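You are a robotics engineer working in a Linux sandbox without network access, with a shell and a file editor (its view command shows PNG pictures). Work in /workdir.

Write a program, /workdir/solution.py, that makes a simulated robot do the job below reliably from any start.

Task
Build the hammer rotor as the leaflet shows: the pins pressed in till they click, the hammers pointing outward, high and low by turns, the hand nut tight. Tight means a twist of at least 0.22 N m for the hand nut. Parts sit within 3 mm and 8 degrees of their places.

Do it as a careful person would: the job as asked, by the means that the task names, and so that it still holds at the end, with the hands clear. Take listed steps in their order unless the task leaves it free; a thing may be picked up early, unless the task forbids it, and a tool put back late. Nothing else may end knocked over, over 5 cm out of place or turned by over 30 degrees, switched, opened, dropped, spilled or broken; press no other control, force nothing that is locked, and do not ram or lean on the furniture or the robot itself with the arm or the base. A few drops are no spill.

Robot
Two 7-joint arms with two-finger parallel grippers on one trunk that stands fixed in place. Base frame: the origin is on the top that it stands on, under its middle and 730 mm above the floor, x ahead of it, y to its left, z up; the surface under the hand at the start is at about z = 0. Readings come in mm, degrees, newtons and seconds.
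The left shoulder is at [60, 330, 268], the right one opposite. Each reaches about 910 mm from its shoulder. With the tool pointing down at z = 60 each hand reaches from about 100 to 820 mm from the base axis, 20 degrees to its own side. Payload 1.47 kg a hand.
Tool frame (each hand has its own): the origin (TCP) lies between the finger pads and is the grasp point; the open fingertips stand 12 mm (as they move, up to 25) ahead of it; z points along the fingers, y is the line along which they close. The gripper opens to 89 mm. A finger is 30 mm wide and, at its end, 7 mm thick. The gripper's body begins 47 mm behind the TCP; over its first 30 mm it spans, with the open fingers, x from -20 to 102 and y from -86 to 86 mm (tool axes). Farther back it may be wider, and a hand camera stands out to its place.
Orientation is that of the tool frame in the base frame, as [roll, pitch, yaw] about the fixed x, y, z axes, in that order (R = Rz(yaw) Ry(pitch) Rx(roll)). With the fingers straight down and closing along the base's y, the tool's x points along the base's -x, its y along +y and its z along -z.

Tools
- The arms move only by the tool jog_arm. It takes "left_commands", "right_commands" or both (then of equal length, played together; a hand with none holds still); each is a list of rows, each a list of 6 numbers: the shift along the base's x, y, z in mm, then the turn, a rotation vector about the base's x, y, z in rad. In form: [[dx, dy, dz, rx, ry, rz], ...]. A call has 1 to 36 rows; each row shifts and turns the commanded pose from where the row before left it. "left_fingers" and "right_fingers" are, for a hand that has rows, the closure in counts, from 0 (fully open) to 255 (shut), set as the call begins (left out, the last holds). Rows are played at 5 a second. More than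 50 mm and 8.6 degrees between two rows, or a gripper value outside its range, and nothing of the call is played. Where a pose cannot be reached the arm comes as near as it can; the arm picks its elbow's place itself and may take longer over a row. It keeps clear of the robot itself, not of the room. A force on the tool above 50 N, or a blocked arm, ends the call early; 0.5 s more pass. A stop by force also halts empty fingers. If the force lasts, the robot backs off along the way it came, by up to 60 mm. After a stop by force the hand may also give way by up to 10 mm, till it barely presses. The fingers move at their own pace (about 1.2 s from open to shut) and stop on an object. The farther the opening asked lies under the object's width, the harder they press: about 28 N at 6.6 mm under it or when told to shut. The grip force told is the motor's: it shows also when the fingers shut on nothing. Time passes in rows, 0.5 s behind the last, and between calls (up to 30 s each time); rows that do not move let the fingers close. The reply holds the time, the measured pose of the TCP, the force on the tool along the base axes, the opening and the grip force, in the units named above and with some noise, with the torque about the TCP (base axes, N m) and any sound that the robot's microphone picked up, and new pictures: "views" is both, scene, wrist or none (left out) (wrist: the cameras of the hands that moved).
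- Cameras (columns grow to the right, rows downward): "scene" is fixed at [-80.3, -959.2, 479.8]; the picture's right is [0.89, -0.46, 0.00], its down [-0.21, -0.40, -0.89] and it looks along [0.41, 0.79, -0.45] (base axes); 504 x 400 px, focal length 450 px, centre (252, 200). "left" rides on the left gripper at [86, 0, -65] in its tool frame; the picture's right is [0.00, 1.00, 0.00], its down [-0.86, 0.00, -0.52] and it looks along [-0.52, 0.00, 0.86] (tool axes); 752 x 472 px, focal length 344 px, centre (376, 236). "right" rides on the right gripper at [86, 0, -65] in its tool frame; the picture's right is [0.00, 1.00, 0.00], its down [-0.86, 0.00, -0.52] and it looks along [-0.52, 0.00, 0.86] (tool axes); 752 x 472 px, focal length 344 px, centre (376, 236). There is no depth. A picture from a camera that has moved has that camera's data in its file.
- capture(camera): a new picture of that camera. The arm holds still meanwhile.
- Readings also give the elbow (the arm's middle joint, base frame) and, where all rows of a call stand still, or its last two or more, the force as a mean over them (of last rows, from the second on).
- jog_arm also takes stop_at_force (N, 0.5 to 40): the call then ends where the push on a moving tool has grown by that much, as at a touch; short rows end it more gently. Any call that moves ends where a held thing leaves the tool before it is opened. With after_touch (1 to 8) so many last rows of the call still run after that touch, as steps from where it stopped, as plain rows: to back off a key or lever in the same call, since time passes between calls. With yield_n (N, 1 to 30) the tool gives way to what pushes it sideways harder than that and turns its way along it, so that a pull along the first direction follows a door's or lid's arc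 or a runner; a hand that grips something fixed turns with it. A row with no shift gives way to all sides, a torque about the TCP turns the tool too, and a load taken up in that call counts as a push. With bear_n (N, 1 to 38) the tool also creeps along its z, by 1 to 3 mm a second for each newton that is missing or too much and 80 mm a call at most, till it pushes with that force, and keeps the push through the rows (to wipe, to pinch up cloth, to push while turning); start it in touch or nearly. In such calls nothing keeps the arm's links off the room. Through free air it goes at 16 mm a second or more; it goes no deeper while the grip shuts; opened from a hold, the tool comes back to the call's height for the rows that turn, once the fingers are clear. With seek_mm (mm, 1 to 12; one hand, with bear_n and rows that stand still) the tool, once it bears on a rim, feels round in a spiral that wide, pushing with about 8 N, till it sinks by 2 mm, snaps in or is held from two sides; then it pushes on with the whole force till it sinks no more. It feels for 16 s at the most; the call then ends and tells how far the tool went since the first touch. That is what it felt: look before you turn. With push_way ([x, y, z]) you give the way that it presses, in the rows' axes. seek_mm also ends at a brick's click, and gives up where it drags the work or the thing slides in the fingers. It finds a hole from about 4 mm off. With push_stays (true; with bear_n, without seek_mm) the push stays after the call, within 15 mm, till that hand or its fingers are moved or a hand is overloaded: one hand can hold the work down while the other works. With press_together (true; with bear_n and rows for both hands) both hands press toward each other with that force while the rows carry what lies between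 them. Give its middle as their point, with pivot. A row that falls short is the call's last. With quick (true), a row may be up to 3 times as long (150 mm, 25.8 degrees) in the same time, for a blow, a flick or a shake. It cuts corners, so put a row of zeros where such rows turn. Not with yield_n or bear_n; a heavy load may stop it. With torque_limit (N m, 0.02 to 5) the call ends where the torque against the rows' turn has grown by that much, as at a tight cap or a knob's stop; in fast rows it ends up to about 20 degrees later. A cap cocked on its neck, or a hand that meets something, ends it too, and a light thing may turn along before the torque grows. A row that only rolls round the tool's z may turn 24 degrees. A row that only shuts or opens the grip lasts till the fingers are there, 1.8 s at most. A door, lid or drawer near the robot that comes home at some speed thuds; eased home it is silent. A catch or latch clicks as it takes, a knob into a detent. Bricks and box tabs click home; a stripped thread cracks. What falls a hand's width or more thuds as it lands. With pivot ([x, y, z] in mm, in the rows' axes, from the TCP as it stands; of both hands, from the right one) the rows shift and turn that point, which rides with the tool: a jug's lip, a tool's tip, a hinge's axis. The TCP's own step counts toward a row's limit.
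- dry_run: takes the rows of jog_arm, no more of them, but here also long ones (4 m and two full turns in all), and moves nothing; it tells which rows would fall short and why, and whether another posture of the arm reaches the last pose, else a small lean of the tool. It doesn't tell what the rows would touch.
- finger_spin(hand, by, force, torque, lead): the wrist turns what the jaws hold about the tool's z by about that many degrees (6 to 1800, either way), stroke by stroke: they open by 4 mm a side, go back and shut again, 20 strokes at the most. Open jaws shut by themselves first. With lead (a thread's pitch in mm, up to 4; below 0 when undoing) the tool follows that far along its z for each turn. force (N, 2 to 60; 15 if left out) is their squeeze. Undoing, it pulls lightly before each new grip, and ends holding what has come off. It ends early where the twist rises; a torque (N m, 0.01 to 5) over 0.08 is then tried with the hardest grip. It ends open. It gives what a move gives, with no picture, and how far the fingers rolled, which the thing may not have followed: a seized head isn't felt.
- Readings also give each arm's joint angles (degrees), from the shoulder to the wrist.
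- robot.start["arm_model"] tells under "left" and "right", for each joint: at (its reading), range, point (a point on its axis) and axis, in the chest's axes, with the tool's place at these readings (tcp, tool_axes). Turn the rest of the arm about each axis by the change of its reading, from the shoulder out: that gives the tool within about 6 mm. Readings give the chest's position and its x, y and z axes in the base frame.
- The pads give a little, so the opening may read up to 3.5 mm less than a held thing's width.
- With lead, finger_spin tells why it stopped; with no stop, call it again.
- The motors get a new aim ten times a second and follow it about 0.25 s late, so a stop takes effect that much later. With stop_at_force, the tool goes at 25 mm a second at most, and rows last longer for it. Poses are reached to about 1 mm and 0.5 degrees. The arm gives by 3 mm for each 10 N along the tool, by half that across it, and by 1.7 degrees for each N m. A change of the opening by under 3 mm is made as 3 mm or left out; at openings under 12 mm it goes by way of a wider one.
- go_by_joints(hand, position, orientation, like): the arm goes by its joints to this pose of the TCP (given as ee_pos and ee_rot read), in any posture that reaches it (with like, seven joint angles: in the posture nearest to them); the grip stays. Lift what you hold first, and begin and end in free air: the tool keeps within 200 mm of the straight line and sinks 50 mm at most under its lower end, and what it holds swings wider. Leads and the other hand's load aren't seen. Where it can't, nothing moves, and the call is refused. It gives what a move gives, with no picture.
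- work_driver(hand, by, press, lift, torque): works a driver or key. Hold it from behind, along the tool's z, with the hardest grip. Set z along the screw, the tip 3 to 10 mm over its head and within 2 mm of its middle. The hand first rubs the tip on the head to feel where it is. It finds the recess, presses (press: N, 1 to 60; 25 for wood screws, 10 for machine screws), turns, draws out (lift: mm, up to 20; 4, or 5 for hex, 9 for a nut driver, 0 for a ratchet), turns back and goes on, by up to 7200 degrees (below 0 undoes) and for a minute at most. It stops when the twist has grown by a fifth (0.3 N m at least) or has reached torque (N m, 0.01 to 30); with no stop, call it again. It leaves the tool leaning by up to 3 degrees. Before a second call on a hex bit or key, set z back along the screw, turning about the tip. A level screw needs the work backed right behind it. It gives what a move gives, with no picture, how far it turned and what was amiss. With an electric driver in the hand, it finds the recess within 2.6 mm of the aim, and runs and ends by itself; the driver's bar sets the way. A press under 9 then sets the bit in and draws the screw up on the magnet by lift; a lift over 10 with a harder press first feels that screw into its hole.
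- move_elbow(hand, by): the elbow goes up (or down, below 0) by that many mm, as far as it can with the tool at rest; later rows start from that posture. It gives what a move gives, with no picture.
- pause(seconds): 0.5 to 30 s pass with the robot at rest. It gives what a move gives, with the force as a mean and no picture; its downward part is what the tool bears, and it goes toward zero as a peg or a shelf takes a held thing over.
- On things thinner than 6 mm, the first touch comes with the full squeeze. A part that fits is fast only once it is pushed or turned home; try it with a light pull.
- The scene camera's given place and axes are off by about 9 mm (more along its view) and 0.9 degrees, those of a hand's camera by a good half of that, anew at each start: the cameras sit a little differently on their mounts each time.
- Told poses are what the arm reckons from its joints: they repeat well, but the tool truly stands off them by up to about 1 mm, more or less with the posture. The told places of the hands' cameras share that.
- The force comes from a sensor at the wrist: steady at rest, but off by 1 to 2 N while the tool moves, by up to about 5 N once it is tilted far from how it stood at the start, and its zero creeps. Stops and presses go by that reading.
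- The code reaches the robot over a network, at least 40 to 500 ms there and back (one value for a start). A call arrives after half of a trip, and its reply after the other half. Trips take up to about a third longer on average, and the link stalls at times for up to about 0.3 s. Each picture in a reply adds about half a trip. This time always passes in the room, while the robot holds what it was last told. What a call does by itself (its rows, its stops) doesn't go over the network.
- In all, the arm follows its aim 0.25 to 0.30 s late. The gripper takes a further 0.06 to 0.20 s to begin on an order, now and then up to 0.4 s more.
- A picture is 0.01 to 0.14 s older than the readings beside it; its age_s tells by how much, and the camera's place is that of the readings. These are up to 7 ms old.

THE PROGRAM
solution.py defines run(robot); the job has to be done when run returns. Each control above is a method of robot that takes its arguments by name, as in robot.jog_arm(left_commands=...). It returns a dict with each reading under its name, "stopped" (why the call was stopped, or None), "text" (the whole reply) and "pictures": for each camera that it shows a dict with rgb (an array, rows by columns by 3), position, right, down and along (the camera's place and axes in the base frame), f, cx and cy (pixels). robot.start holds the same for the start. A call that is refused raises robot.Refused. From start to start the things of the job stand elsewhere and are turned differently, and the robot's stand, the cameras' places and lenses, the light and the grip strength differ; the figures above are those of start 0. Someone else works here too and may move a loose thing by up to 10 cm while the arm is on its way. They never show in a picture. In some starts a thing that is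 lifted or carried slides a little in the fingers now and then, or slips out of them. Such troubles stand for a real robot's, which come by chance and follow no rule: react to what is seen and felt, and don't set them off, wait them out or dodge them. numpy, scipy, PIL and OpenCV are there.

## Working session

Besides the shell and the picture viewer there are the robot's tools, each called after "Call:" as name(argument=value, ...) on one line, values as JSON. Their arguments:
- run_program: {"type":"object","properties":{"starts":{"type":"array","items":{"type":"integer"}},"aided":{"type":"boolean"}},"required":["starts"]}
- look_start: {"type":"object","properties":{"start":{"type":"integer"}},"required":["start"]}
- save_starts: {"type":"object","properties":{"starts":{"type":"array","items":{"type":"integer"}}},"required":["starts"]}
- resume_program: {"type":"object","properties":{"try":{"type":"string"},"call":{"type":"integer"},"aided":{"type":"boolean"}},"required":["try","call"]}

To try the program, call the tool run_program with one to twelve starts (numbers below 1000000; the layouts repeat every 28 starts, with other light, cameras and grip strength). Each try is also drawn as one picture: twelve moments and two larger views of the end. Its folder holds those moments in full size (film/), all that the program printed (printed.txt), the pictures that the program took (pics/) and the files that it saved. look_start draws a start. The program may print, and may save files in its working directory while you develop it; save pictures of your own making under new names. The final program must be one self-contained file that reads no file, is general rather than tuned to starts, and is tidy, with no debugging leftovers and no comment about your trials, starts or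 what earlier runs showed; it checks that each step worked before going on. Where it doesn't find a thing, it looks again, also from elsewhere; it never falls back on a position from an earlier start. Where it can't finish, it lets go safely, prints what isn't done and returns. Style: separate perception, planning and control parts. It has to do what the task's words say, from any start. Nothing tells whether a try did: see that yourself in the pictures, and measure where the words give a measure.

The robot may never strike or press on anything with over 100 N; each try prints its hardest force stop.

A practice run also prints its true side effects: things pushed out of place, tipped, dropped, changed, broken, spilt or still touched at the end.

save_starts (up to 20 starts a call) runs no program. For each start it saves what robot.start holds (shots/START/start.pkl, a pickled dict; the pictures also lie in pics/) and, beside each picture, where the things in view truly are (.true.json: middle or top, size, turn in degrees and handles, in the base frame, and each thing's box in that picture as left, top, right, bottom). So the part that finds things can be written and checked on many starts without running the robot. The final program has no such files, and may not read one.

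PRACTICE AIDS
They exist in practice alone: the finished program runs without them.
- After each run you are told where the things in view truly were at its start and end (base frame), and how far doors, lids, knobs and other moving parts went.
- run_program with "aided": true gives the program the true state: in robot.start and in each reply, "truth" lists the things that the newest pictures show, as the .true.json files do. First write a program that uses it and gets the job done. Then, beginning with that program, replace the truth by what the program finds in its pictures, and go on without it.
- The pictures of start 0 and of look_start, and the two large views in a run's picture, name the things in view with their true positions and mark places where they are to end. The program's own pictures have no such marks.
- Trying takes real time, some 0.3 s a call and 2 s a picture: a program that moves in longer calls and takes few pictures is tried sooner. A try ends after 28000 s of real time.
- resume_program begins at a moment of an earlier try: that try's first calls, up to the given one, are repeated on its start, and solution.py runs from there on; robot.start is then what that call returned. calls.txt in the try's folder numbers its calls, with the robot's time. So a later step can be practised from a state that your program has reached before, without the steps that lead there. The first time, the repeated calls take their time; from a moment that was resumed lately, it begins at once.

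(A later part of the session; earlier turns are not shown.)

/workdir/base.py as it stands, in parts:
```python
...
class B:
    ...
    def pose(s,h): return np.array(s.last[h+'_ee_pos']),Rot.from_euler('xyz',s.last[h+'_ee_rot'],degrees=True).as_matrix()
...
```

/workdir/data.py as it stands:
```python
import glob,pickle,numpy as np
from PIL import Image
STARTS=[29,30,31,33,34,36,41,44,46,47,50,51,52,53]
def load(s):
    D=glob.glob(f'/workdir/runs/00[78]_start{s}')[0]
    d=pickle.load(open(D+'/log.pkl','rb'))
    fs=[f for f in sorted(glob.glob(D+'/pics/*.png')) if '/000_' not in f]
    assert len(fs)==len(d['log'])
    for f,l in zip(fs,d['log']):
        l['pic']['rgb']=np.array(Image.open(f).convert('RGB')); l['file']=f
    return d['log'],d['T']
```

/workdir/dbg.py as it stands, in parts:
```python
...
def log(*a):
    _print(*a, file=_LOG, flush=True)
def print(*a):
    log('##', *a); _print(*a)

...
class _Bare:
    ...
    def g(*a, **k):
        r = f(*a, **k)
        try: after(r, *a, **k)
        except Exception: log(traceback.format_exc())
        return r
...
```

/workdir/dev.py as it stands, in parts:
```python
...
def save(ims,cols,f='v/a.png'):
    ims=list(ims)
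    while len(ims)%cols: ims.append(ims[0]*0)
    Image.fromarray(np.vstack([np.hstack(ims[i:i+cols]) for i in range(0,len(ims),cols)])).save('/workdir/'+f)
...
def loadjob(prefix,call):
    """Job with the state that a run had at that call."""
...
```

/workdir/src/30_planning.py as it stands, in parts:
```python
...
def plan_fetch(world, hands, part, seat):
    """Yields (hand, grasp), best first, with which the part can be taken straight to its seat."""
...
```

```bash
cd /workdir && cat dbg.py full.py mk.py dev.py lg; cat ed.py
```

```text
# ---- development harness ----
import pickle, time, base64, traceback, re
np.set_printoptions(precision=2, suppress=True, linewidth=200)
_SHAPES = {v.name: v for v in list(globals().values()) if isinstance(v, Shape)}
_LOG = open('log.txt', 'w')
_print = print
def log(*a):
    _print(*a, file=_LOG, flush=True)
def print(*a):
    log('##', *a); _print(*a)

class Logged:
    def __init__(self, robot):
        self._r, self.start, self.Refused, self.n = robot, robot.start, robot.Refused, 0
    def __getattr__(self, name):
        f = getattr(self._r, name)
        def call(**kw):
            r = f(**kw); self.n += 1
            if r.get('pictures') and 'truth' in r: _TRUTH[:] = r['truth']
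            side = kw.get('hand') or ('left' if 'left_commands' in kw else 'right' if 'right_commands' in kw else self.__dict__.get('last', 'left'))
            self.last = side
            args = {k: (len(v) if 'commands' in k else v) for k, v in kw.items() if k not in ('like', 'position', 'orientation')}
            if name == 'dry_run':
                if 'fall short' in r['text']: log(self.n, name, args, r['text'][:400])
            else:
                extra = [l for l in r['text'].split('\n') if not re.match(r'(time|left_|right_|chest|left joints|right joints)', l)]
                log(self.n, 't%.0f cpu%.0f' % (r.get('time', -1), time.process_time()), name, args, r.get(side + '_ee_pos'), r.get(side + '_ee_rot'), 'F', r.get(side + '_force'), 'T', r.get(side + '_torque'),
                    'w', r.get(side + '_grip_width'), r.get(side + '_finger_force'), 'q', np.round(r.get(side + '_joint angles')).astype(int).tolist(), 'ez%d' % r[side + '_elbow'][2], 'STOP' if r['stopped'] else '', '|', ' '.join(extra).replace("; the commanded pose now lies on the row's line, as far along as the tool got", '').replace('the force on the tool changed by as much as was asked', 'asked force')[:500])
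            return r
        return call

def dump(job):
    w = job.world
    t = lambda x: (x.shape.name, x.pose.p.tolist(), x.pose.R.tolist())
    return dict(fixtures=[t(x) for x in w.fixtures], parts=[t(x) for x in w.parts], rotor=t(w.rotor) if w.rotor else None,
                members=[t(x) for x in w.rotor.shape.members] if w.rotor else [],
                mounted={s.label: (p.p.tolist(), p.R.tolist()) for s, p in w.mounted.items()}, clicked=[s.label for s in job.clicked], tight=job.tight,
                hands={h.side: (h.mount.error.p.tolist(), h.mount.error.R.tolist(), h.mount.known, h.parked, t(h.load) if h.load else None, h.load_width) for h in job.hands})

class _Bare:
    def is_bare(self, p, r): return 150 < p[0] < 620

def restore(job, d):
    w = job.world
    P = lambda p, R: Pose(np.array(p), np.array(R))
    t = lambda x: Thing(_SHAPES[x[0]], P(*x[1:]))
    w.fixtures, w.parts = [t(x) for x in d['fixtures']], [t(x) for x in d['parts']]
    S = {s.label: s for s in job.seats}
    w.mounted = {S[k]: P(*v) for k, v in d['mounted'].items()}
    w.rotor = Thing(w.rotor_shape(), P(*d['rotor'][1:])) if d['rotor'] else None
    w.survey = _Bare()
    job.clicked, job.tight = {S[k] for k in d['clicked']}, d['tight']
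    for h in job.hands:
        p, R, k, parked, load, h.load_width = d['hands'][h.side]
        h.mount.error, h.mount.known, h.parked, h.load = P(p, R), k, parked, t(load) if load else None

_REC = []
_TRUTH = []
def mark(job, tag=''):
    _REC.append(dict(n=job.hands[0].robot.n, tag=tag, state=dump(job)))
    log('== mark', job.hands[0].robot.n, tag, 'cpu%.0f wall%.0f' % (time.process_time(), time.time() - _T0))
_T0 = time.time()

def spy(name, after, owner=None):
    f = getattr(owner, name) if owner else globals()[name]
    def g(*a, **k):
        r = f(*a, **k)
        try: after(r, *a, **k)
        except Exception: log(traceback.format_exc())
        return r
    setattr(owner, name, g) if owner else globals().__setitem__(name, g)
def _d(a, b): return '%s %s' % ((a.p - b.p).round(1), np.degrees(rotvec_of(a.R @ b.R.T)).round(1))
def _q(f): return 'q%.2f n%d' % (f.quality, f.points)
def _true(name, p):
    c = [t for t in _TRUTH if t['name'].endswith(name)]
    if not c: return ''
    t = min(c, key=lambda t: length(np.array(t['centre']) - p))
    return 'TRUE-est %s y%s T%s' % ((np.array(t['centre']) - p).round(1), t.get('yaw'), t.get('tilt'))
spy('track', lambda r, v, t, *a, **k: log('  # track', t.shape.name, _d(r.pose, t.pose), _q(r), _true('hub' if t.shape.name == 'rotor' else t.shape.name, r.pose.p + 53 * UP * (t.shape.name == 'rotor'))))
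spy('find_load', lambda r, v, l, *a: log('  # load', _d(r.pose, l.pose), _q(r), _true(l.shape.name, (v.tool @ r.pose).p)))
spy('find_seated', lambda r, v, w, s: log('  # seated', s.label, _d(s.pose.inverse() @ r.pose, upright(0, 0, 0)), _q(r)))
spy('find_rotor', lambda r, s, t: log('  # find_rotor', _d(r.pose, t.pose), _q(r)))
spy('find_hub', lambda r, v: log('  # find_hub', r and r.p))
spy('calibrate', lambda r, v, g: log('  # calibrate', len(v), r and _d(r, g), v[0].mount.error.p, [round(judge([x], HUB, r or g).quality, 2) for x in v]))
spy('find_parts', lambda r, s, sh, fx, o, wanted, th=False: log('  # parts', sh.name, wanted, th, *['%s T%d %s;' % (p.pose.p.round(), p.pose.tilt, _q(judge(s.views_of(p.pose.p, fx), sh, p.pose, fx + o))) for p in r]))
spy('read_table', lambda r, lo, v: log('  # fixtures', [(t.shape.name, t.pose.p.round().tolist(), round(t.pose.yaw)) for t in lo.world.fixtures[3:]]), Lookout)
spy('go_to_part', lambda r, j, s: log('  # plan', s.label, r[0].side, r[1].pose.p.round(), 'T%d' % r[1].pose.tilt, 'direct' if r[3] else 'RESTAGE', 'lean%d' % r[2].tool.tilt, r[2].inhand.p, 'cost%.1f' % r[2].cost), Job)
spy('lower_onto', lambda r, h, t, e, n: log('  # lowered', r, (h.pose.p - t.p).round(1), 'entry', round(e, 1)))
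spy('persist', lambda r, j, label, *a: mark(j, 'done ' + label), Job)
spy('fetch', lambda r, j, s: mark(j, 'holding ' + s.label), Job)
spy('set_down', lambda r, j, h: mark(j, 'set down'), Job)
_recover = Job.recover
def _rec(job): mark(job, 'recover'); _recover(job)
Job.recover = _rec

def run(robot):
    robot = Logged(robot)
    robot.n = OFFSET
    job = Job(robot)
    init = View.__init__
    def recording(self, picture, mount, tool, opening):
        init(self, picture, mount, tool, opening)
        _REC.append(dict(n=robot.n, tag='view', side=[h.side for h in job.hands if h.mount is mount][0], pic={k: v for k, v in picture.items() if k != 'rgb'},
                         tool=(tool.p, tool.R), opening=opening, state=dump(job), truth=list(_TRUTH)))
    View.__init__ = recording
    try:
        if STATE:
            restore(job, STATE); job.lookout.get_bearings = lambda: None
        main(job)
    except Exception:
        print(traceback.format_exc())
    mark(job, 'end')
    import resource; log('maxrss', resource.getrusage(resource.RUSAGE_SELF).ru_maxrss // 1024)
    pickle.dump(dict(rec=_REC, start={**{k: v for k, v in robot.start.items() if k != 'pictures'}, 'arm_model': ARM_MODEL or robot.start['arm_model']}), open('rec.pkl', 'wb'))
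def main(job):
    try:
        job.build(); print('built')
    except Mishap as m:
        print(m, job.undone())
    job.clear_hands()
"""mk.py final | mk.py exp.py [run_folder call]  -> solution.py"""
import sys,glob,pickle
s=''.join(open(f).read() for f in sorted(glob.glob('/workdir/src/*.py')))
if sys.argv[1]!='final':
    st=arm=None; off=0
    if len(sys.argv)>2:
        R=pickle.load(open(glob.glob(f'/workdir/runs/{sys.argv[2]}*')[0]+'/rec.pkl','rb')); off=int(sys.argv[3])
        r=[r for r in R['rec'] if r['n']<=off][-1]; st=r['state']; print('state',r['n'],r['tag']); arm=R['start']['arm_model']
        s=s.replace('robot.start["arm_model"]','ARM_MODEL')
    s+=open('/workdir/dbg.py').read()+'\nSTATE = %r\nARM_MODEL = %r\nOFFSET = %d\n'%(st,arm,off)+open(sys.argv[1]).read()
open('/workdir/solution.py','w').write(s); compile(s,'s','exec')
import glob,sys,time
from data import *
for f in sorted(glob.glob('/workdir/src/*.py')): exec(compile(open(f).read(),f,'exec'),globals())
np.set_printoptions(precision=2,suppress=True,linewidth=200)
def mkview(l,mounts):
    h=l['h']; r=l['read']
    return View(l['pic'],mounts[h],Pose(np.array(r[h+'_ee_pos']),Rotation.from_euler('xyz',r[h+'_ee_rot'],degrees=True).as_matrix()),r[h+'_grip_width'])
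def draw(view,things,centre=None,r=100,size=400,blockers=(),gain=1.3):
    if centre is None: c=np.array([376,236]); w,h=376,236; k=size/752
    else: c=view.project(np.array(centre,float)).round(); w=h=r; k=size/(2*r)
    M=np.array([[k,0,-k*(c[0]-w)],[0,k,-k*(c[1]-h)]],float)
    im=cv2.warpAffine(np.clip(view.rgb*gain,0,255).astype('uint8'),M,(int(2*w*k),int(2*h*k)),flags=cv2.INTER_CUBIC)
    for t in things:
        _,px,_=view.outline(t.shape,t.pose,[b for b in blockers if b is not t])
        for p in px@M[:,:2].T+M[:,2]: cv2.circle(im,tuple(np.round(p).astype(int).tolist()),1 if k>1.5 else 0,(0,255,0),-1)
    return im
def save(ims,cols,f='v/a.png'):
    ims=list(ims)
    while len(ims)%cols: ims.append(ims[0]*0)
    Image.fromarray(np.vstack([np.hstack(ims[i:i+cols]) for i in range(0,len(ims),cols)])).save('/workdir/'+f)
def loadcal(s):
    import os
    L,T=load(s); M={h:Mount() for h in('left','right')}
    for l in L: l['v']=mkview(l,M)
    f=f'/workdir/v/cal{s}.pkl'
    if os.path.exists(f):
        for h,(p,R,k) in pickle.load(open(f,'rb')).items(): M[h].error=Pose(p,R); M[h].known=k
    else:
        for h in M:
            ls=[l for l in L if l['tag']=='calib' and l['h']==h]
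            t=[t for t in ls[-1]['truth'] if t['name']=='rotor hub'][0]
            ls=[l for l in ls if l['truth'][0]['centre']==t['centre']]
            g=upright(*t['centre'][:2],0,t['yaw'])
            ls+=[l for l in L if l['tag']=='survey' and l['h']==h and l['truth'][0]['centre']==t['centre'] and len(l['v'].outline(HUB,g)[0])>220 and hub_in_view(l['v'],g).quality>.6]
            t0=time.time(); p=calibrate([l['v'] for l in ls],upright(*t['centre'][:2],0,t['yaw']))
            if p is None: print(s,h,len(ls),M[h].error.p,np.degrees(rotvec_of(M[h].error.R)),None if p is None else (p.p[:2]-t['centre'][:2],round(wrap(p.yaw-t['yaw']),2),np.array([judge([l['v']],HUB,p).quality for l in ls])),round(time.time()-t0,1))
        pickle.dump({h:(M[h].error.p,M[h].error.R,M[h].known) for h in M},open(f,'wb'))
    return L,T
SH={'hammer pin':PIN,'long spacer':LONG,'short spacer':SHORT,'mill hammer':HAMMER,'rotor disc':DISC,'rotor washer':WASHER,'hand nut':NUT,'rotor hub':HUB}
def world(s):
    N={v.name:v for v in globals().values() if isinstance(v,Shape)}
    return [Thing(N[n],Pose(p,R)) for n,p,R in pickle.load(open(f'/workdir/v/world{s}.pkl','rb'))]
def loadrun(prefix,which=None):
    D=sorted(glob.glob(f'/workdir/runs/{prefix}*'))[-1]
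    R=pickle.load(open(D+'/rec.pkl','rb'))['rec']; V=[r for r in R if r['tag']=='view']
    fs=[f for f in sorted(glob.glob(D+'/pics/*.png')) if '/000_' not in f][-len(V):]
    N={v.name:v for v in globals().values() if isinstance(v,Shape)}
    P=lambda p,R: Pose(np.array(p),np.array(R)); t=lambda x: Thing(N[x[0]],P(*x[1:]))
    M={h:Mount() for h in('left','right')}
    for h in M: p,Rm,k,*_=R[-1]['state']['hands'][h]; M[h].error=P(p,Rm); M[h].known=k
    out={}
    for r,f in zip(V,fs):
        if which is not None and r['n'] not in which: continue
        r['pic']['rgb']=np.array(Image.open(f).convert('RGB')); v=View(r['pic'],M[r['side']],Pose(*r['tool']),r['opening']); d=r['state']
        v.side=r['side']; v.file=f; v.parts=[t(x) for x in d['parts']]; v.fixtures=[t(x) for x in d['fixtures']]
        v.rotor=Thing(Group('rotor',[t(x) for x in d['members']]),P(*d['rotor'][1:])) if d['rotor'] else None
        l=d['hands'][v.side][4]; v.load=l and Thing(N[l[0]],v.tool@P(*l[1:])); v.things=[x for x in v.parts+v.fixtures[3:]+[v.rotor,v.load] if x]
        out[r['n']]=v
    return out
class FakeRobot:
    Refused=RuntimeError
    def __init__(s,start): s.start=start
def loadjob(prefix,call):
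    """Job with the state that a run had at that call."""
    D=sorted(glob.glob(f'/workdir/runs/{prefix}*'))[-1]
    R=pickle.load(open(D+'/rec.pkl','rb')); r=[r for r in R['rec'] if r['n']<=call][-1]
    src=open('/workdir/dbg.py').read(); g=globals()
    g['_SHAPES']={v.name:v for v in list(g.values()) if isinstance(v,Shape)}
    exec(src[src.index('class _Bare'):src.index('_REC = []')],g)
    job=Job(FakeRobot(R['start'])); restore(job,r['state'])
    for h in job.hands: h.aim=h.pose=rest_pose(h.kinematics)
    return job
#!/bin/bash
# lg [run-prefix] : compact log of a run (default newest)
d=$(ls -d /workdir/runs/${1}* | tail -1)
sed -E "s/ cpu[0-9]+//; s/'(left|right)_commands': /\1 /; s/'(left|right)_fingers': /f/; s/jog_arm //; s/ q \[[^]]*\]//; s/'//g; s/, / /g" $d/log.txt
def sub(f,a,b):
    f='/workdir/src/'+f.removesuffix('.py')+'.py'; s=open(f).read(); assert a in s,(f,a); open(f,'w').write(s.replace(a,b))
def between(f,a,b,new):
    f='/workdir/src/'+f.removesuffix('.py')+'.py'; s=open(f).read(); i=s.index(a); j=s.index(b,i+1) if b else len(s); open(f,'w').write(s[:i]+new+s[j:])
```

```bash
cd /workdir && for d in runs/0{1[0-9],20}*; do n=$(grep -c "left the tool" $d/log.txt 2>/dev/null); h=$(grep -c "holding" $d/log.txt 2>/dev/null); [ -n "$n" ] && echo -n "$(basename $d):$n/$h "; done; echo; ./lg 020_start6 >/dev/null; sed -E "s/ cpu[0-9]+//; s/'(left|right)_commands': /\1 /; s/'(left|right)_fingers': /f/; s/jog_arm //; s/ q \[[^]]*\]//; s/'//g; s/, / /g" runs/020_start6/log.txt | awk '/^143 /,/^157 /' | cut -c1-230
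```

```text
010_start0:0/0 011_start0:0/0 012_start0:0/0 013_start0:0/0 014_start0:0/0 015_start0:0/0 016_start0:0/0 017_start0:0/0 018_start0:0/0 019_start1:0/15 019_start2:4/16 019_start5:2/4 020_start0:0/0 020_start1:0/0 020_start25:0/0 020_start58:0/0 020_start59:1/19 020_start6:0/4 020_start60:0/19 020_start66:0/0 020_start67:0/0 020_start71:0/0 020_start80:0/17 020_start82:0/19 
143 t291 {left 4} [450.3 533.8 104.5] [180.0 0.3 31.5] F [0.1 0.2 -0.5] T [-0.03 0.02 0.0] w 9.9 25.7 ez555  | 
== mark 143 holding pin 4 wall417
145 t295 {left 13} [434.7 187.4 188.9] [-179.9 -0.2 -21.6] F [0.3 0.2 0.1] T [-0.03 0.04 0.0] w 9.9 25.9 ez564  | 
146 t295 {left 1 views: wrist} [434.7 187.4 188.7] [-179.9 -0.2 -21.5] F [0.3 0.1 0.0] T [-0.02 0.04 0.0] w 9.9 26.3 ez564  | 
  # load [ -7.8   0.1 -10.9] [ 0.  31.4 -0. ] q0.60 n70 TRUE-est [  7.2  -2.5 -11. ] y-143.0 T0
  # track rotor [ 0.1 -0.2  0. ] [0.  0.  0.3] q0.51 n432 TRUE-est [0.2 0.5 0. ] y-27.0 T0
148 t298 {left 6} [450.0 178.6 170.8] [-180.0 31.3 -31.5] F [0.0 0.1 0.3] T [-0.05 -0.05 -0.02] w 9.9 25.8 ez527  | 
149 t299 {left 1 views: wrist} [449.8 178.9 170.6] [-180.0 31.3 -31.5] F [0.1 0.0 -0.1] T [-0.02 -0.02 -0.02] w 9.9 26.0 ez527  | 
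  # load [0.  0.3 5.8] [-0.1 -6.2  0.1] q0.59 n76 TRUE-est [ 3.3 -1.6 -8.3] y-149.0 T31
  # track rotor [ 0. -0.  0.] [ 0.   0.  -0.3] q0.50 n438 TRUE-est [0.2 0.5 0. ] y-27.0 T0
150 t304 {left 19 stop_at_force: 6} [449.5 178.5 79.1] [-179.6 25.0 -31.5] F [-0.5 -0.3 4.4] T [0.02 0.07 0.0] w 9.9 25.7 ez520  | 
151 t305 {left 9 stop_at_force: 7} [452.5 176.7 77.0] [-179.5 24.6 -31.4] F [0.1 0.2 0.0] T [-0.06 -0.02 0.01] w 9.9 26.0 ez519 STOP | stopped in row 4 (left hand): asked force
152 t307 {left 9 stop_at_force: 11} [454.5 175.4 74.6] [-179.4 24.5 -31.4] F [-0.2 0.4 -0.4] T [-0.07 -0.04 0.01] w 9.6 25.6 ez517 STOP | stopped in row 6 (left hand): asked force
153 t315 {left 2 bear_n: 8 seek_mm: 4 push_way: [0 0 -1]} [458.4 172.9 39.3] [-179.4 32.8 -31.5] F [-0.5 0.4 1.1] T [-0.05 -0.02 0.0] w 9.6 25.3 ez482 STOP | the left tool went since the first touch: [2.2 -2.0 -29.9] stopped in ro
  # lowered True [  8.8  -4.8 -24.1] entry 10.0
154 t316 {left 10 stop_at_force: 14} [458.6 172.7 39.3] [-179.3 32.7 -31.5] F [0.0 0.0 0.8] T [-0.03 -0.03 -0.01] w 9.6 25.7 ez482 STOP | stopped in row 6 (left hand): asked force
155 t318 {left 1 f198} [458.6 172.7 39.2] [-179.4 32.7 -31.5] F [-0.2 0.4 0.4] T [-0.07 -0.06 0.0] w 19.5 0.1 ez482  | 
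156 t320 {left 7} [504.8 143.3 124.4] [-179.4 32.7 -31.5] F [-0.2 0.3 0.2] T [-0.05 -0.05 -0.02] w 19.5 0.1 ez473  | 
157 t321 {left 1 views: wrist} [504.7 143.6 124.1] [-179.4 32.7 -31.5] F [-0.1 0.3 0.1] T [-0.05 -0.03 -0.02] w 19.5 0.1 ez473  | 
```

```bash
cd /workdir && ls runs/020_start6/pics | sed -n '55,90p' | tr '\n' ' '; grep -h "# load" runs/019*/log.txt runs/020_start{6,82}/log.txt | cut -c1-110 | awk '{$1=$1};1' | head -70
```

```text
101_right.json 101_right.png 105_right.json 105_right.png 111_left.json 111_left.png 119_left.json 119_left.png 126_left.json 126_left.png 129_left.json 129_left.png 136_left.json 136_left.png 146_left.json 146_left.png 149_left.json 149_left.png 156_left.json 156_left.png 165_left.json 165_left.png 169_left.json 169_left.png 175_left.json 175_left.png 179_left.json 179_left.png 188_left.json 188_left.png 191_left.json 191_left.png 194_left.json 194_left.png 198_left.json 198_left.png # load [0. 0. 0.] [0. 0. 0.] q0.53 n95 TRUE-est [ 47.6 375. -114.2] y-90.0 T0
# load [0. 0. 0.] [0. 0. 0.] q0.66 n95 TRUE-est [ 102.2 350. -114.5] y-90.0 T0
# load [0. 0. 0.] [0. 0. 0.] q0.63 n95 TRUE-est [-0.1 -0.2 -0. ] y136.0 T0
# load [0. 0. 0.] [0. 0. 0.] q0.63 n95 TRUE-est [0.3 0.1 0.2] y-150.0 T0
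# load [0. 0. 0.] [0. 0. 0.] q0.60 n65 TRUE-est [-0.1 -0. -0.1] y-74.0 T0
# load [0. 0. 0.] [0. 0. 0.] q0.65 n65 TRUE-est [ 0.4 0.4 -0.1] y32.0 T1
# load [0. 0. 0.] [0. 0. 0.] q0.69 n82 TRUE-est [-0.4 0.4 -0.4] y159.0 T0
# load [-0.8 -0.2 -2.2] [-0.2 0.7 0. ] q0.63 n73 TRUE-est [-0.2 0.1 0.3] y72.0 T0
# load [0. 0. 0.] [0. 0. 0.] q0.81 n112 TRUE-est [-0.2 -0.1 0.6] y112.0 T0
# load [0. 0. 0.] [0. 0. 0.] q0.73 n112 TRUE-est [-0.2 1.1 -1.3] y-68.0 T3
# load [0. 0. 0.] [0. 0. 0.] q0.59 n112 TRUE-est [ 0.4 0.3 -0.2] y21.0 T0
# load [0. 0. 0.] [0. 0. 0.] q0.63 n112 TRUE-est [0.3 0.4 0.5] y21.0 T0
# load [0. 0. 0.] [0. 0. 0.] q0.65 n81 TRUE-est [-0.3 -0.2 -0.2] y-115.0 T0
# load [0. 0. 0.] [0. 0. 0.] q0.66 n81 TRUE-est [-0.3 0.6 1.8] y77.0 T0
# load [ 0.2 0. -0.1] [ 0.2 4. -0. ] q0.66 n66 TRUE-est [-0.1 -0.4 -0.3] y142.0 T1
# load [0. 0. 0.] [0. 0. 0.] q0.57 n95 TRUE-est [ 0.2 -0.4 0.8] y-70.0 T0
# load [0. 0. 0.] [0. 0. 0.] q0.61 n95 TRUE-est [-0.5 -0.2 -0.4] y129.0 T0
# load [0. 0. 0.] [0. 0. 0.] q0.64 n95 TRUE-est [ 0.9 -1.4 -0.5] y-156.0 T0
# load [0. 0. 0.] [0. 0. 0.] q0.57 n95 TRUE-est [ 1.6 -0.5 0.1] y-117.0 T0
# load [0. 0. 0.] [0. 0. 0.] q0.71 n65 TRUE-est [ 0.8 -1. 1.3] y-32.0 T0
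# load [0. 0. 0.] [0. 0. 0.] q0.70 n65 TRUE-est [-0. 1.3 -2.5] y178.0 T1
# load [0. 0. 0.] [0. 0. 0.] q0.67 n81 TRUE-est [ 0.2 0.3 -1.9] y65.0 T0
# load [0. 0. 0.] [0. 0. 0.] q0.66 n82 TRUE-est [-0.1 -0.1 0.1] y-108.0 T180
# load [0. 0. 0.] [0. 0. 0.] q0.67 n112 TRUE-est [ 0.1 -1.2 1.4] y-7.0 T1
# load [-0. -0. -2.2] [ 0.3 -0.1 0. ] q0.79 n112 TRUE-est [ 1.2 -1.7 0.7] y173.0 T1
# load [0. 0. 0.] [0. 0. 0.] q0.66 n112 TRUE-est [ 0.8 -0.7 2.8] y83.0 T0
# load [0. 0. 0.] [0. 0. 0.] q0.79 n112 TRUE-est [ 0.4 -2.4 2.5] y-97.0 T1
# load [0. 0. 0.] [0. 0. 0.] q0.72 n81 TRUE-est [ 0.2 -0.5 0.8] y108.0 T0
# load [0. 0. 0.] [0. 0. 0.] q0.76 n82 TRUE-est [-0.9 -0.9 0.5] y141.0 T179
# load [0. 0. 0.] [0. 0. 0.] q0.63 n66 TRUE-est [-0.8 -2.1 -1.1] y-160.0 T1
# load [0. 0. 0.] [0. 0. 0.] q0.64 n76 TRUE-est [ 73.6 427.5 -114.2] y-90.0 T0
# load [0. 0. 0.] [0. 0. 0.] q0.67 n76 TRUE-est [ 117. 387.3 -113.4] y-90.0 T0
# load [0. 0. 0.] [0. 0. 0.] q0.63 n76 TRUE-est [ 1.1 -0.6 1.3] y-1.0 T1
# load [0. 0. 0.] [0. 0. 0.] q0.45 n97 TRUE-est [ 35.1 288.8 -114. ] y-90.0 T0
# load [0. 0. 0.] [0. 0. 0.] q0.53 n97 TRUE-est [ 91.8 308.6 -114.8] y-90.0 T0
# load [0. 0. 0.] [0. 0. 0.] q0.54 n96 TRUE-est [-0.1 0.3 0.3] y139.0 T0
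# load [ -7.8 0.1 -10.9] [ 0. 31.4 -0. ] q0.60 n70 TRUE-est [ 7.2 -2.5 -11. ] y-143.0 T0
# load [0. 0.3 5.8] [-0.1 -6.2 0.1] q0.59 n76 TRUE-est [ 3.3 -1.6 -8.3] y-149.0 T31
# load [0. 0. 0.] [0. 0. 0.] q0.60 n95 TRUE-est [ 18. 240.9 -114.6] y-87.0 T0
# load [0. 0. 0.] [0. 0. 0.] q0.65 n94 TRUE-est [ 66.3 207.6 -114.8] y-87.0 T0
# load [0. 0. 0.] [0. 0. 0.] q0.62 n95 TRUE-est [-0.5 -0.8 0.4] y148.0 T0
# load [0. 0. 0.] [0. 0. 0.] q0.58 n94 TRUE-est [ 0.3 -0.4 -0.1] y-152.0 T0
# load [0. 0. 0.] [0. 0. 0.] q0.62 n66 TRUE-est [-0.2 -0.2 -0.3] y-51.0 T0
# load [0. 0. 0.] [0. 0. 0.] q0.67 n66 TRUE-est [-0.3 -0.4 -0.2] y44.0 T0
# load [0. 0. 0.] [0. 0. 0.] q0.64 n81 TRUE-est [-0.9 -0.4 0.3] y-81.0 T0
# load [0. 0. 0.] [0. 0. 0.] q0.66 n82 TRUE-est [-0.2 -0.9 0.2] y-101.0 T0
# load [0. 0. 0.] [0. 0. 0.] q0.73 n112 TRUE-est [-0.7 1. -0.1] y-79.0 T0
# load [0. 0. 0.] [0. 0. 0.] q0.77 n112 TRUE-est [-0. 0.9 0.1] y-79.0 T0
# load [0. 0. 0.] [0. 0. 0.] q0.60 n112 TRUE-est [-0.8 0.8 -0.5] y10.0 T0
# load [0. 0. 0.] [0. 0. 0.] q0.62 n112 TRUE-est [-1.2 0.9 0.1] y10.0 T0
# load [0. 0. 0.] [0. 0. 0.] q0.67 n81 TRUE-est [-0.2 -0.3 -0.1] y70.0 T0
# load [0. 0. 0.] [0. 0. 0.] q0.67 n82 TRUE-est [ 0.2 -0.6 -0.3] y-11.0 T180
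# load [0. 0. 0.] [0. 0. 0.] q0.68 n65 TRUE-est [ 0.1 -0.5 -0.2] y149.0 T1
# load [0. 0. 0.] [0. 0. 0.] q0.61 n66 TRUE-est [ 0.4 0.2 -0.3] y81.0 T0
# load [0. 0. 0.] [0. 0. 0.] q0.66 n261 TRUE-est [-1. 0.3 -0.2] y-169.0 T0
# load [0. 0. 0.] [0. 0. 0.] q0.64 n76 TRUE-est [-1.5 0.4 0.1] y-30.0 T1
# load [0. 0. 0.] [0. 0. 0.] q0.68 n89
```

```bash
cd /workdir && python3 -c "
from PIL import Image
import numpy as np
a=[np.array(Image.open('runs/020_start6/pics/%s_left.png'%n).convert('RGB').crop((276,120,476,320)).resize((500,500),Image.BICUBIC)) for n in (126,146)]
Image.fromarray(np.hstack(a)).save('v/a.png')"
```

```text
(no output)
```

View /workdir/v/a.png

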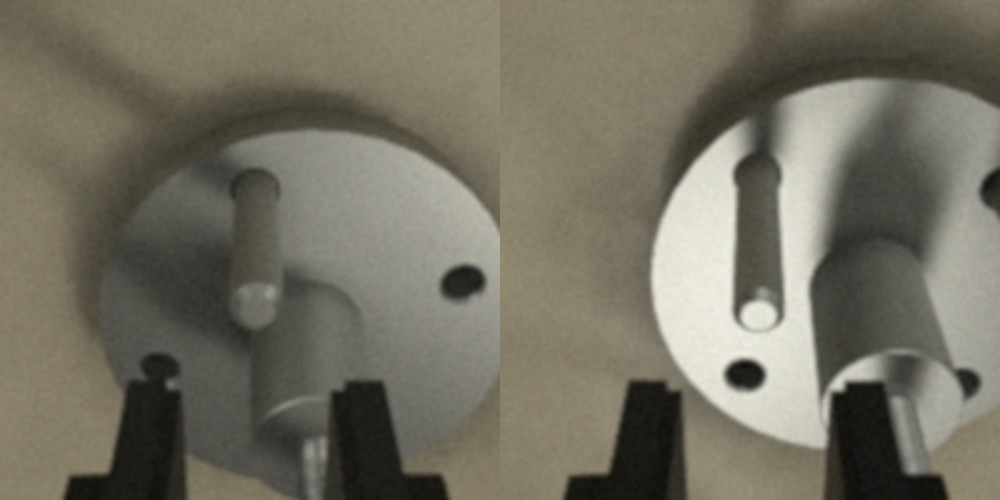

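```bash
cd /workdir && cat > pic.py <<'E'
"""pic.py run x0,y0,x1,y1 size calls... -> v/a.png"""
import sys,glob,re,numpy as np
from PIL import Image
D=sorted(glob.glob(f'/workdir/runs/{sys.argv[1]}'))[-1]
calls=[int(l.split()[0]) for l in open(D+'/log.txt') if "'views'" in l and l[0].isdigit()]
fs=sorted([f for f in glob.glob(D+'/pics/*.png') if '/000_' not in f],key=lambda f:int(f.split('/')[-1].split('_')[0]))
fs=fs[-len(calls):] if len(fs)>len(calls)+1 else fs
box=tuple(map(int,sys.argv[2].split(','))); s=int(sys.argv[3]); h=s*(box[3]-box[1])//(box[2]-box[0])
a=[np.array(Image.open(fs[calls.index(int(n))]).convert('RGB').crop(box).resize((s,h),Image.BICUBIC)) for n in sys.argv[4:]]
c=max(1,min(len(a),1504//s))
while len(a)%c: a.append(a[0]*0)
Image.fromarray(np.vstack([np.hstack(a[i:i+c]) for i in range(0,len(a),c)])).save('/workdir/v/a.png')
E
grep -B1 "# load" runs/020_start6/log.txt | grep -E "^[0-9]" | cut -d' ' -f1 | tr '\n' ' '; python3 pic.py 020_start6 276,160,476,360 400 131 146 149
```

```text
97 112 129 146 149 Traceback (most recent call last):
  File "/workdir/pic.py", line 9, in <module>
    a=[np.array(Image.open(fs[calls.index(int(n))]).convert('RGB').crop(box).resize((s,h),Image.BICUBIC)) for n in sys.argv[4:]]
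                              ~~~~~~~~~~~^^^^^^^^
ValueError: 131 is not in list
```

View /workdir/v/a.png

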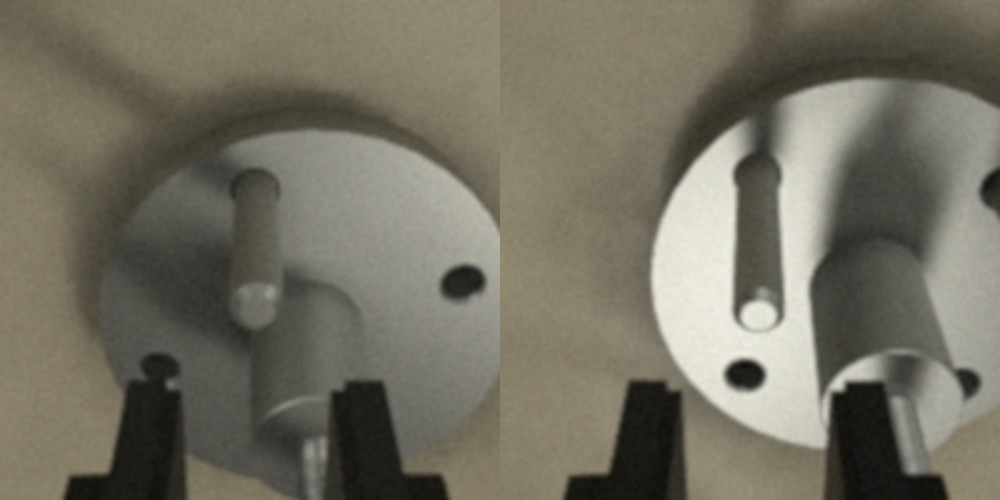

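```bash
cd /workdir && python3 pic.py 020_start6 276,180,476,380 400 129 146 149
```

```text
(no output)
```

View /workdir/v/a.png

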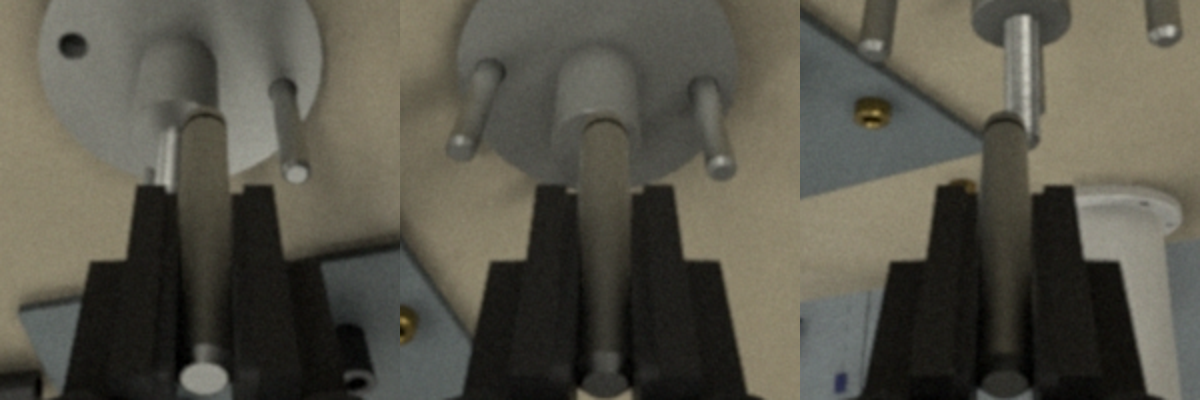

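```bash
cd /workdir && for r in 019_start2 019_start5 020_start59; do echo $r; ./lg $r | grep -B3 "left the tool" | grep -v "^--" | sed -E 's/ F \[.*\] w/ w/; s/ez[0-9]+//' | cut -c1-170; done; python3 - <<'E'
from dev import *
job=loadjob('020_start25',90)
w=job.world
print([(t.shape.name,t.pose.p.round().tolist(),round(t.pose.yaw)) for t in w.fixtures[3:]+[w.rotor]])
for p in w.parts:
    seat=[s for s in job.seats if s.shape is p.shape][0]
    print(p.shape.name,p.pose.p.round(),round(p.pose.tilt),[(h.side[0],round(g.tool.yaw)) for h,g in itertools.islice(plan_fetch(w,job.hands,p,seat),5)])
E
```

```text
019_start2
203 t483 {left 1 f255} [389.0 284.0 47.5] [-179.9 0.7 -6.1] w 19.5 28.3   | 
204 t484 {left 4} [388.7 283.6 78.2] [-179.9 0.6 -6.1] w 19.5 28.0   | 
== mark 204 holding lower spacer 3 wall547
206 t488 {left 15} [396.9 -24.1 159.6] [179.9 0.3 -54.9] w 0.0 20.9  STOP | heard: thud stopped in row 11 (left hand): the held thing left the tool; the commanded pose is
## lower spacer 3: the left arm did not arrive: stopped in row 11 (left hand): the held thing left the tool; the commanded pose is now the measured one
  # track long spacer [-1.9 -0.3  0. ] [-0.   0.   0.4] q0.78 n62 TRUE-est [ 2.4  0.4 -1.5] y110.0 T90
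269 t619 {right 18 stop_at_force: 6} [317.3 48.6 31.8] [-180.0 -34.9 20.3] w 35.9 0.1   | 
270 t621 {right 1 f255} [317.0 48.5 31.5] [-180.0 -34.9 20.3] w 20.0 27.3   | 
271 t623 {right 4} [316.8 48.3 60.5] [-179.9 -34.9 20.3] w 0.0 14.9  STOP | stopped in row 4 (right hand): the held thing left the tool; the commanded pose is now the mea
  # track long spacer [-1.1 -0.3  0. ] [ 0.  0. -0.] q0.89 n81 TRUE-est [ 0.3 -0.8  0. ] y42.0 T180
356 t802 {right 18 stop_at_force: 6} [278.9 10.2 38.3] [179.9 0.0 62.2] w 35.9 0.1   | 
357 t803 {right 1 f255} [278.9 10.1 38.4] [179.9 0.0 62.2] w 20.0 27.6   | 
358 t805 {right 4} [279.3 10.5 68.9] [179.9 0.0 62.2] w 0.0 15.3  STOP | stopped in row 4 (right hand): the held thing left the tool; the commanded pose is now the measur
019_start5
122 t246 {right 1 f255} [449.4 77.2 74.3] [-179.8 0.0 48.0] w 9.6 27.7   | 
123 t248 {right 4} [448.9 77.2 104.6] [-179.9 0.0 48.0] w 9.6 27.7   | 
== mark 123 holding pin 3 wall292
125 t250 {right 15} [435.3 43.9 186.4] [180.0 -0.1 55.7] w 0.0 22.3  STOP | stopped in row 5 (right hand): the held thing left the tool; the commanded pose is now the mea
## pin 3: the right arm did not arrive: stopped in row 5 (right hand): the held thing left the tool; the commanded pose is now the measured one
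020_start59
137 t260 {left 1 f255} [219.0 -328.9 41.3] [-179.8 -0.1 1.4] w 22.0 27.5   | 
138 t261 {left 4} [218.0 -328.6 71.8] [-179.8 -0.1 1.4] w 22.0 27.8   | 
== mark 138 holding hammer 3 wall350
140 t264 {left 9} [247.0 -270.4 146.7] [179.7 0.1 -37.3] w 0.0 20.0  STOP | heard: thud stopped in row 7 (left hand): the held thing left the tool; the commanded pose is 
[('board', [222.0, 24.0, 0.0], 95), ('sockets', [222.0, 24.0, 0.0], 95), ('board', [772.0, -19.0, 0.0], 90), ('rails', [772.0, -19.0, 0.0], 90), ('pedestal', [772.0, -19.0, 0.0], 90), ('leaflet', [98.0, 19.0, 0.0], 5), ('rotor', [679.0, 4.0, 0.0], 95)]
rotor disc [483.  26.  20.] 0 [('r', 39), ('r', 24), ('r', 9), ('r', -6), ('r', -21)]
hammer [ 746. -110.   19.] 0 [('r', 87), ('r', -93), ('r', 87), ('r', -93), ('r', 87)]
hammer [ 801. -110.   19.] 0 []
hammer [ 690. -110.   19.] 0 [('r', -90), ('r', -90), ('r', 90), ('r', -90), ('r', -90)]
hammer [ 857. -110.   19.] 0 []
washer [843.   0.  17.] 0 []
hand nut [881. 110.  16.] 0 []
short spacer [ 190. -283.    5.] 0 [('l', 4), ('l', 19), ('l', 34), ('l', -11), ('l', 4)]
short spacer [ 109. -113.   10.] 45 []
pin [341.  85.   6.] 88 []
pin [ 654. -135.    5.] 90 []
pin [652.  97.   5.] 90 []
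pin [337.  81.  -0.] 90 []
```

```bash
cd /workdir && ./lg 020_start25 | grep -vE "^[0-9]+ t" | cut -c1-330 | sed -n 1,32p
```

```text
## layout 25
  # find_hub [479.47  20.64   0.  ]
  # calibrate 5 [2.8 5.2 0. ] [0.  0.  0.2] [  2.78  -0.56 -14.78] [0.66 0.56 0.62 0.66 0.61]
  # calibrate 5 [ 0.4 -0.   0. ] [0.  0.  0.6] [-1.65 -3.07  1.85] [0.59 0.72 0.74 0.66 0.74]
  # track rotor [ 0.2 -0.1  0. ] [0.  0.  0.3] q0.54 n987 TRUE-est [-0.8  0.3  0. ] y177.0 T0
  # find_rotor [196.8 -21.5   0. ] [0.  0.  7.8] q0.54 n834
  # parts rotor disc 1 False [483.  26.  20.] T0 q0.40 n1321;
  # parts hammer 4 False [ 746. -110.   19.] T0 q0.62 n540; [ 801. -110.   19.] T0 q0.59 n495; [ 690. -110.   19.] T0 q0.62 n642; [ 857. -110.   19.] T0 q0.55 n397;
  # parts washer 1 False [843.   0.  17.] T0 q0.68 n313;
  # parts hand nut 1 False [881. 110.  16.] T0 q0.71 n276;
  # parts pin 4 False
  # parts short spacer 4 False [ 190. -283.    5.] T0 q0.73 n314; [ 109. -113.   10.] T45 q0.53 n184;
  # parts long spacer 4 False
  # parts pin 4 True [341.  85.   6.] T87 q0.47 n402; [ 654. -135.    5.] T90 q0.42 n240; [652.  97.   5.] T90 q0.36 n267; [337.  81.  -0.] T90 q0.36 n249;
  # parts short spacer 2 True
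  # parts long spacer 4 True
  # fixtures [(board [222.0 24.0 0.0] 95) (sockets [222.0 24.0 0.0] 95) (board [772.0 -19.0 0.0] 90) (rails [772.0 -19.0 0.0] 90) (pedestal [772.0 -19.0 0.0] 90) (leaflet [98.0 19.0 0.0] 5)]
  # track rotor [-0.2 -0.1  0. ] [0.  0.  0.2] q0.48 n989 TRUE-est [-197.2   21.8    0. ] y177.0 T0
  # find_rotor [-196.7   21.4    0. ] [ 0.   0.  -7.6] q0.56 n988
  # parts rotor disc 1 False [679.   4.  20.] T0 q0.57 n1536;
  # parts hammer 4 False [ 690. -111.   19.] T0 q0.63 n667; [ 746. -110.   19.] T0 q0.62 n675; [ 801. -110.   19.] T0 q0.58 n629; [ 857. -110.   19.] T0 q0.53 n532;
  # parts washer 1 False [843.   0.  17.] T0 q0.67 n391;
  # parts hand nut 1 False [881. 110.  16.] T0 q0.72 n361;
  # parts pin 4 False
  # parts short spacer 4 False [ 189. -283.    5.] T0 q0.75 n330; [ 109. -113.   10.] T45 q0.56 n331;
  # parts long spacer 4 False
  # parts pin 4 True [344.  52.   7.] T85 q0.44 n421; [ 654. -109.    5.] T90 q0.39 n242; [652.  96.   5.] T90 q0.36 n251;
  # parts short spacer 2 True
  # parts long spacer 4 True
  # fixtures [(board [222.0 24.0 0.0] 95) (sockets [222.0 24.0 0.0] 95) (board [772.0 -19.0 0.0] 90) (rails [772.0 -19.0 0.0] 90) (pedestal [772.0 -19.0 0.0] 90) (leaflet [98.0 23.0 0.0] 6)]
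== mark 134 done first look wall418
## pin 1: no pin can be reached
```

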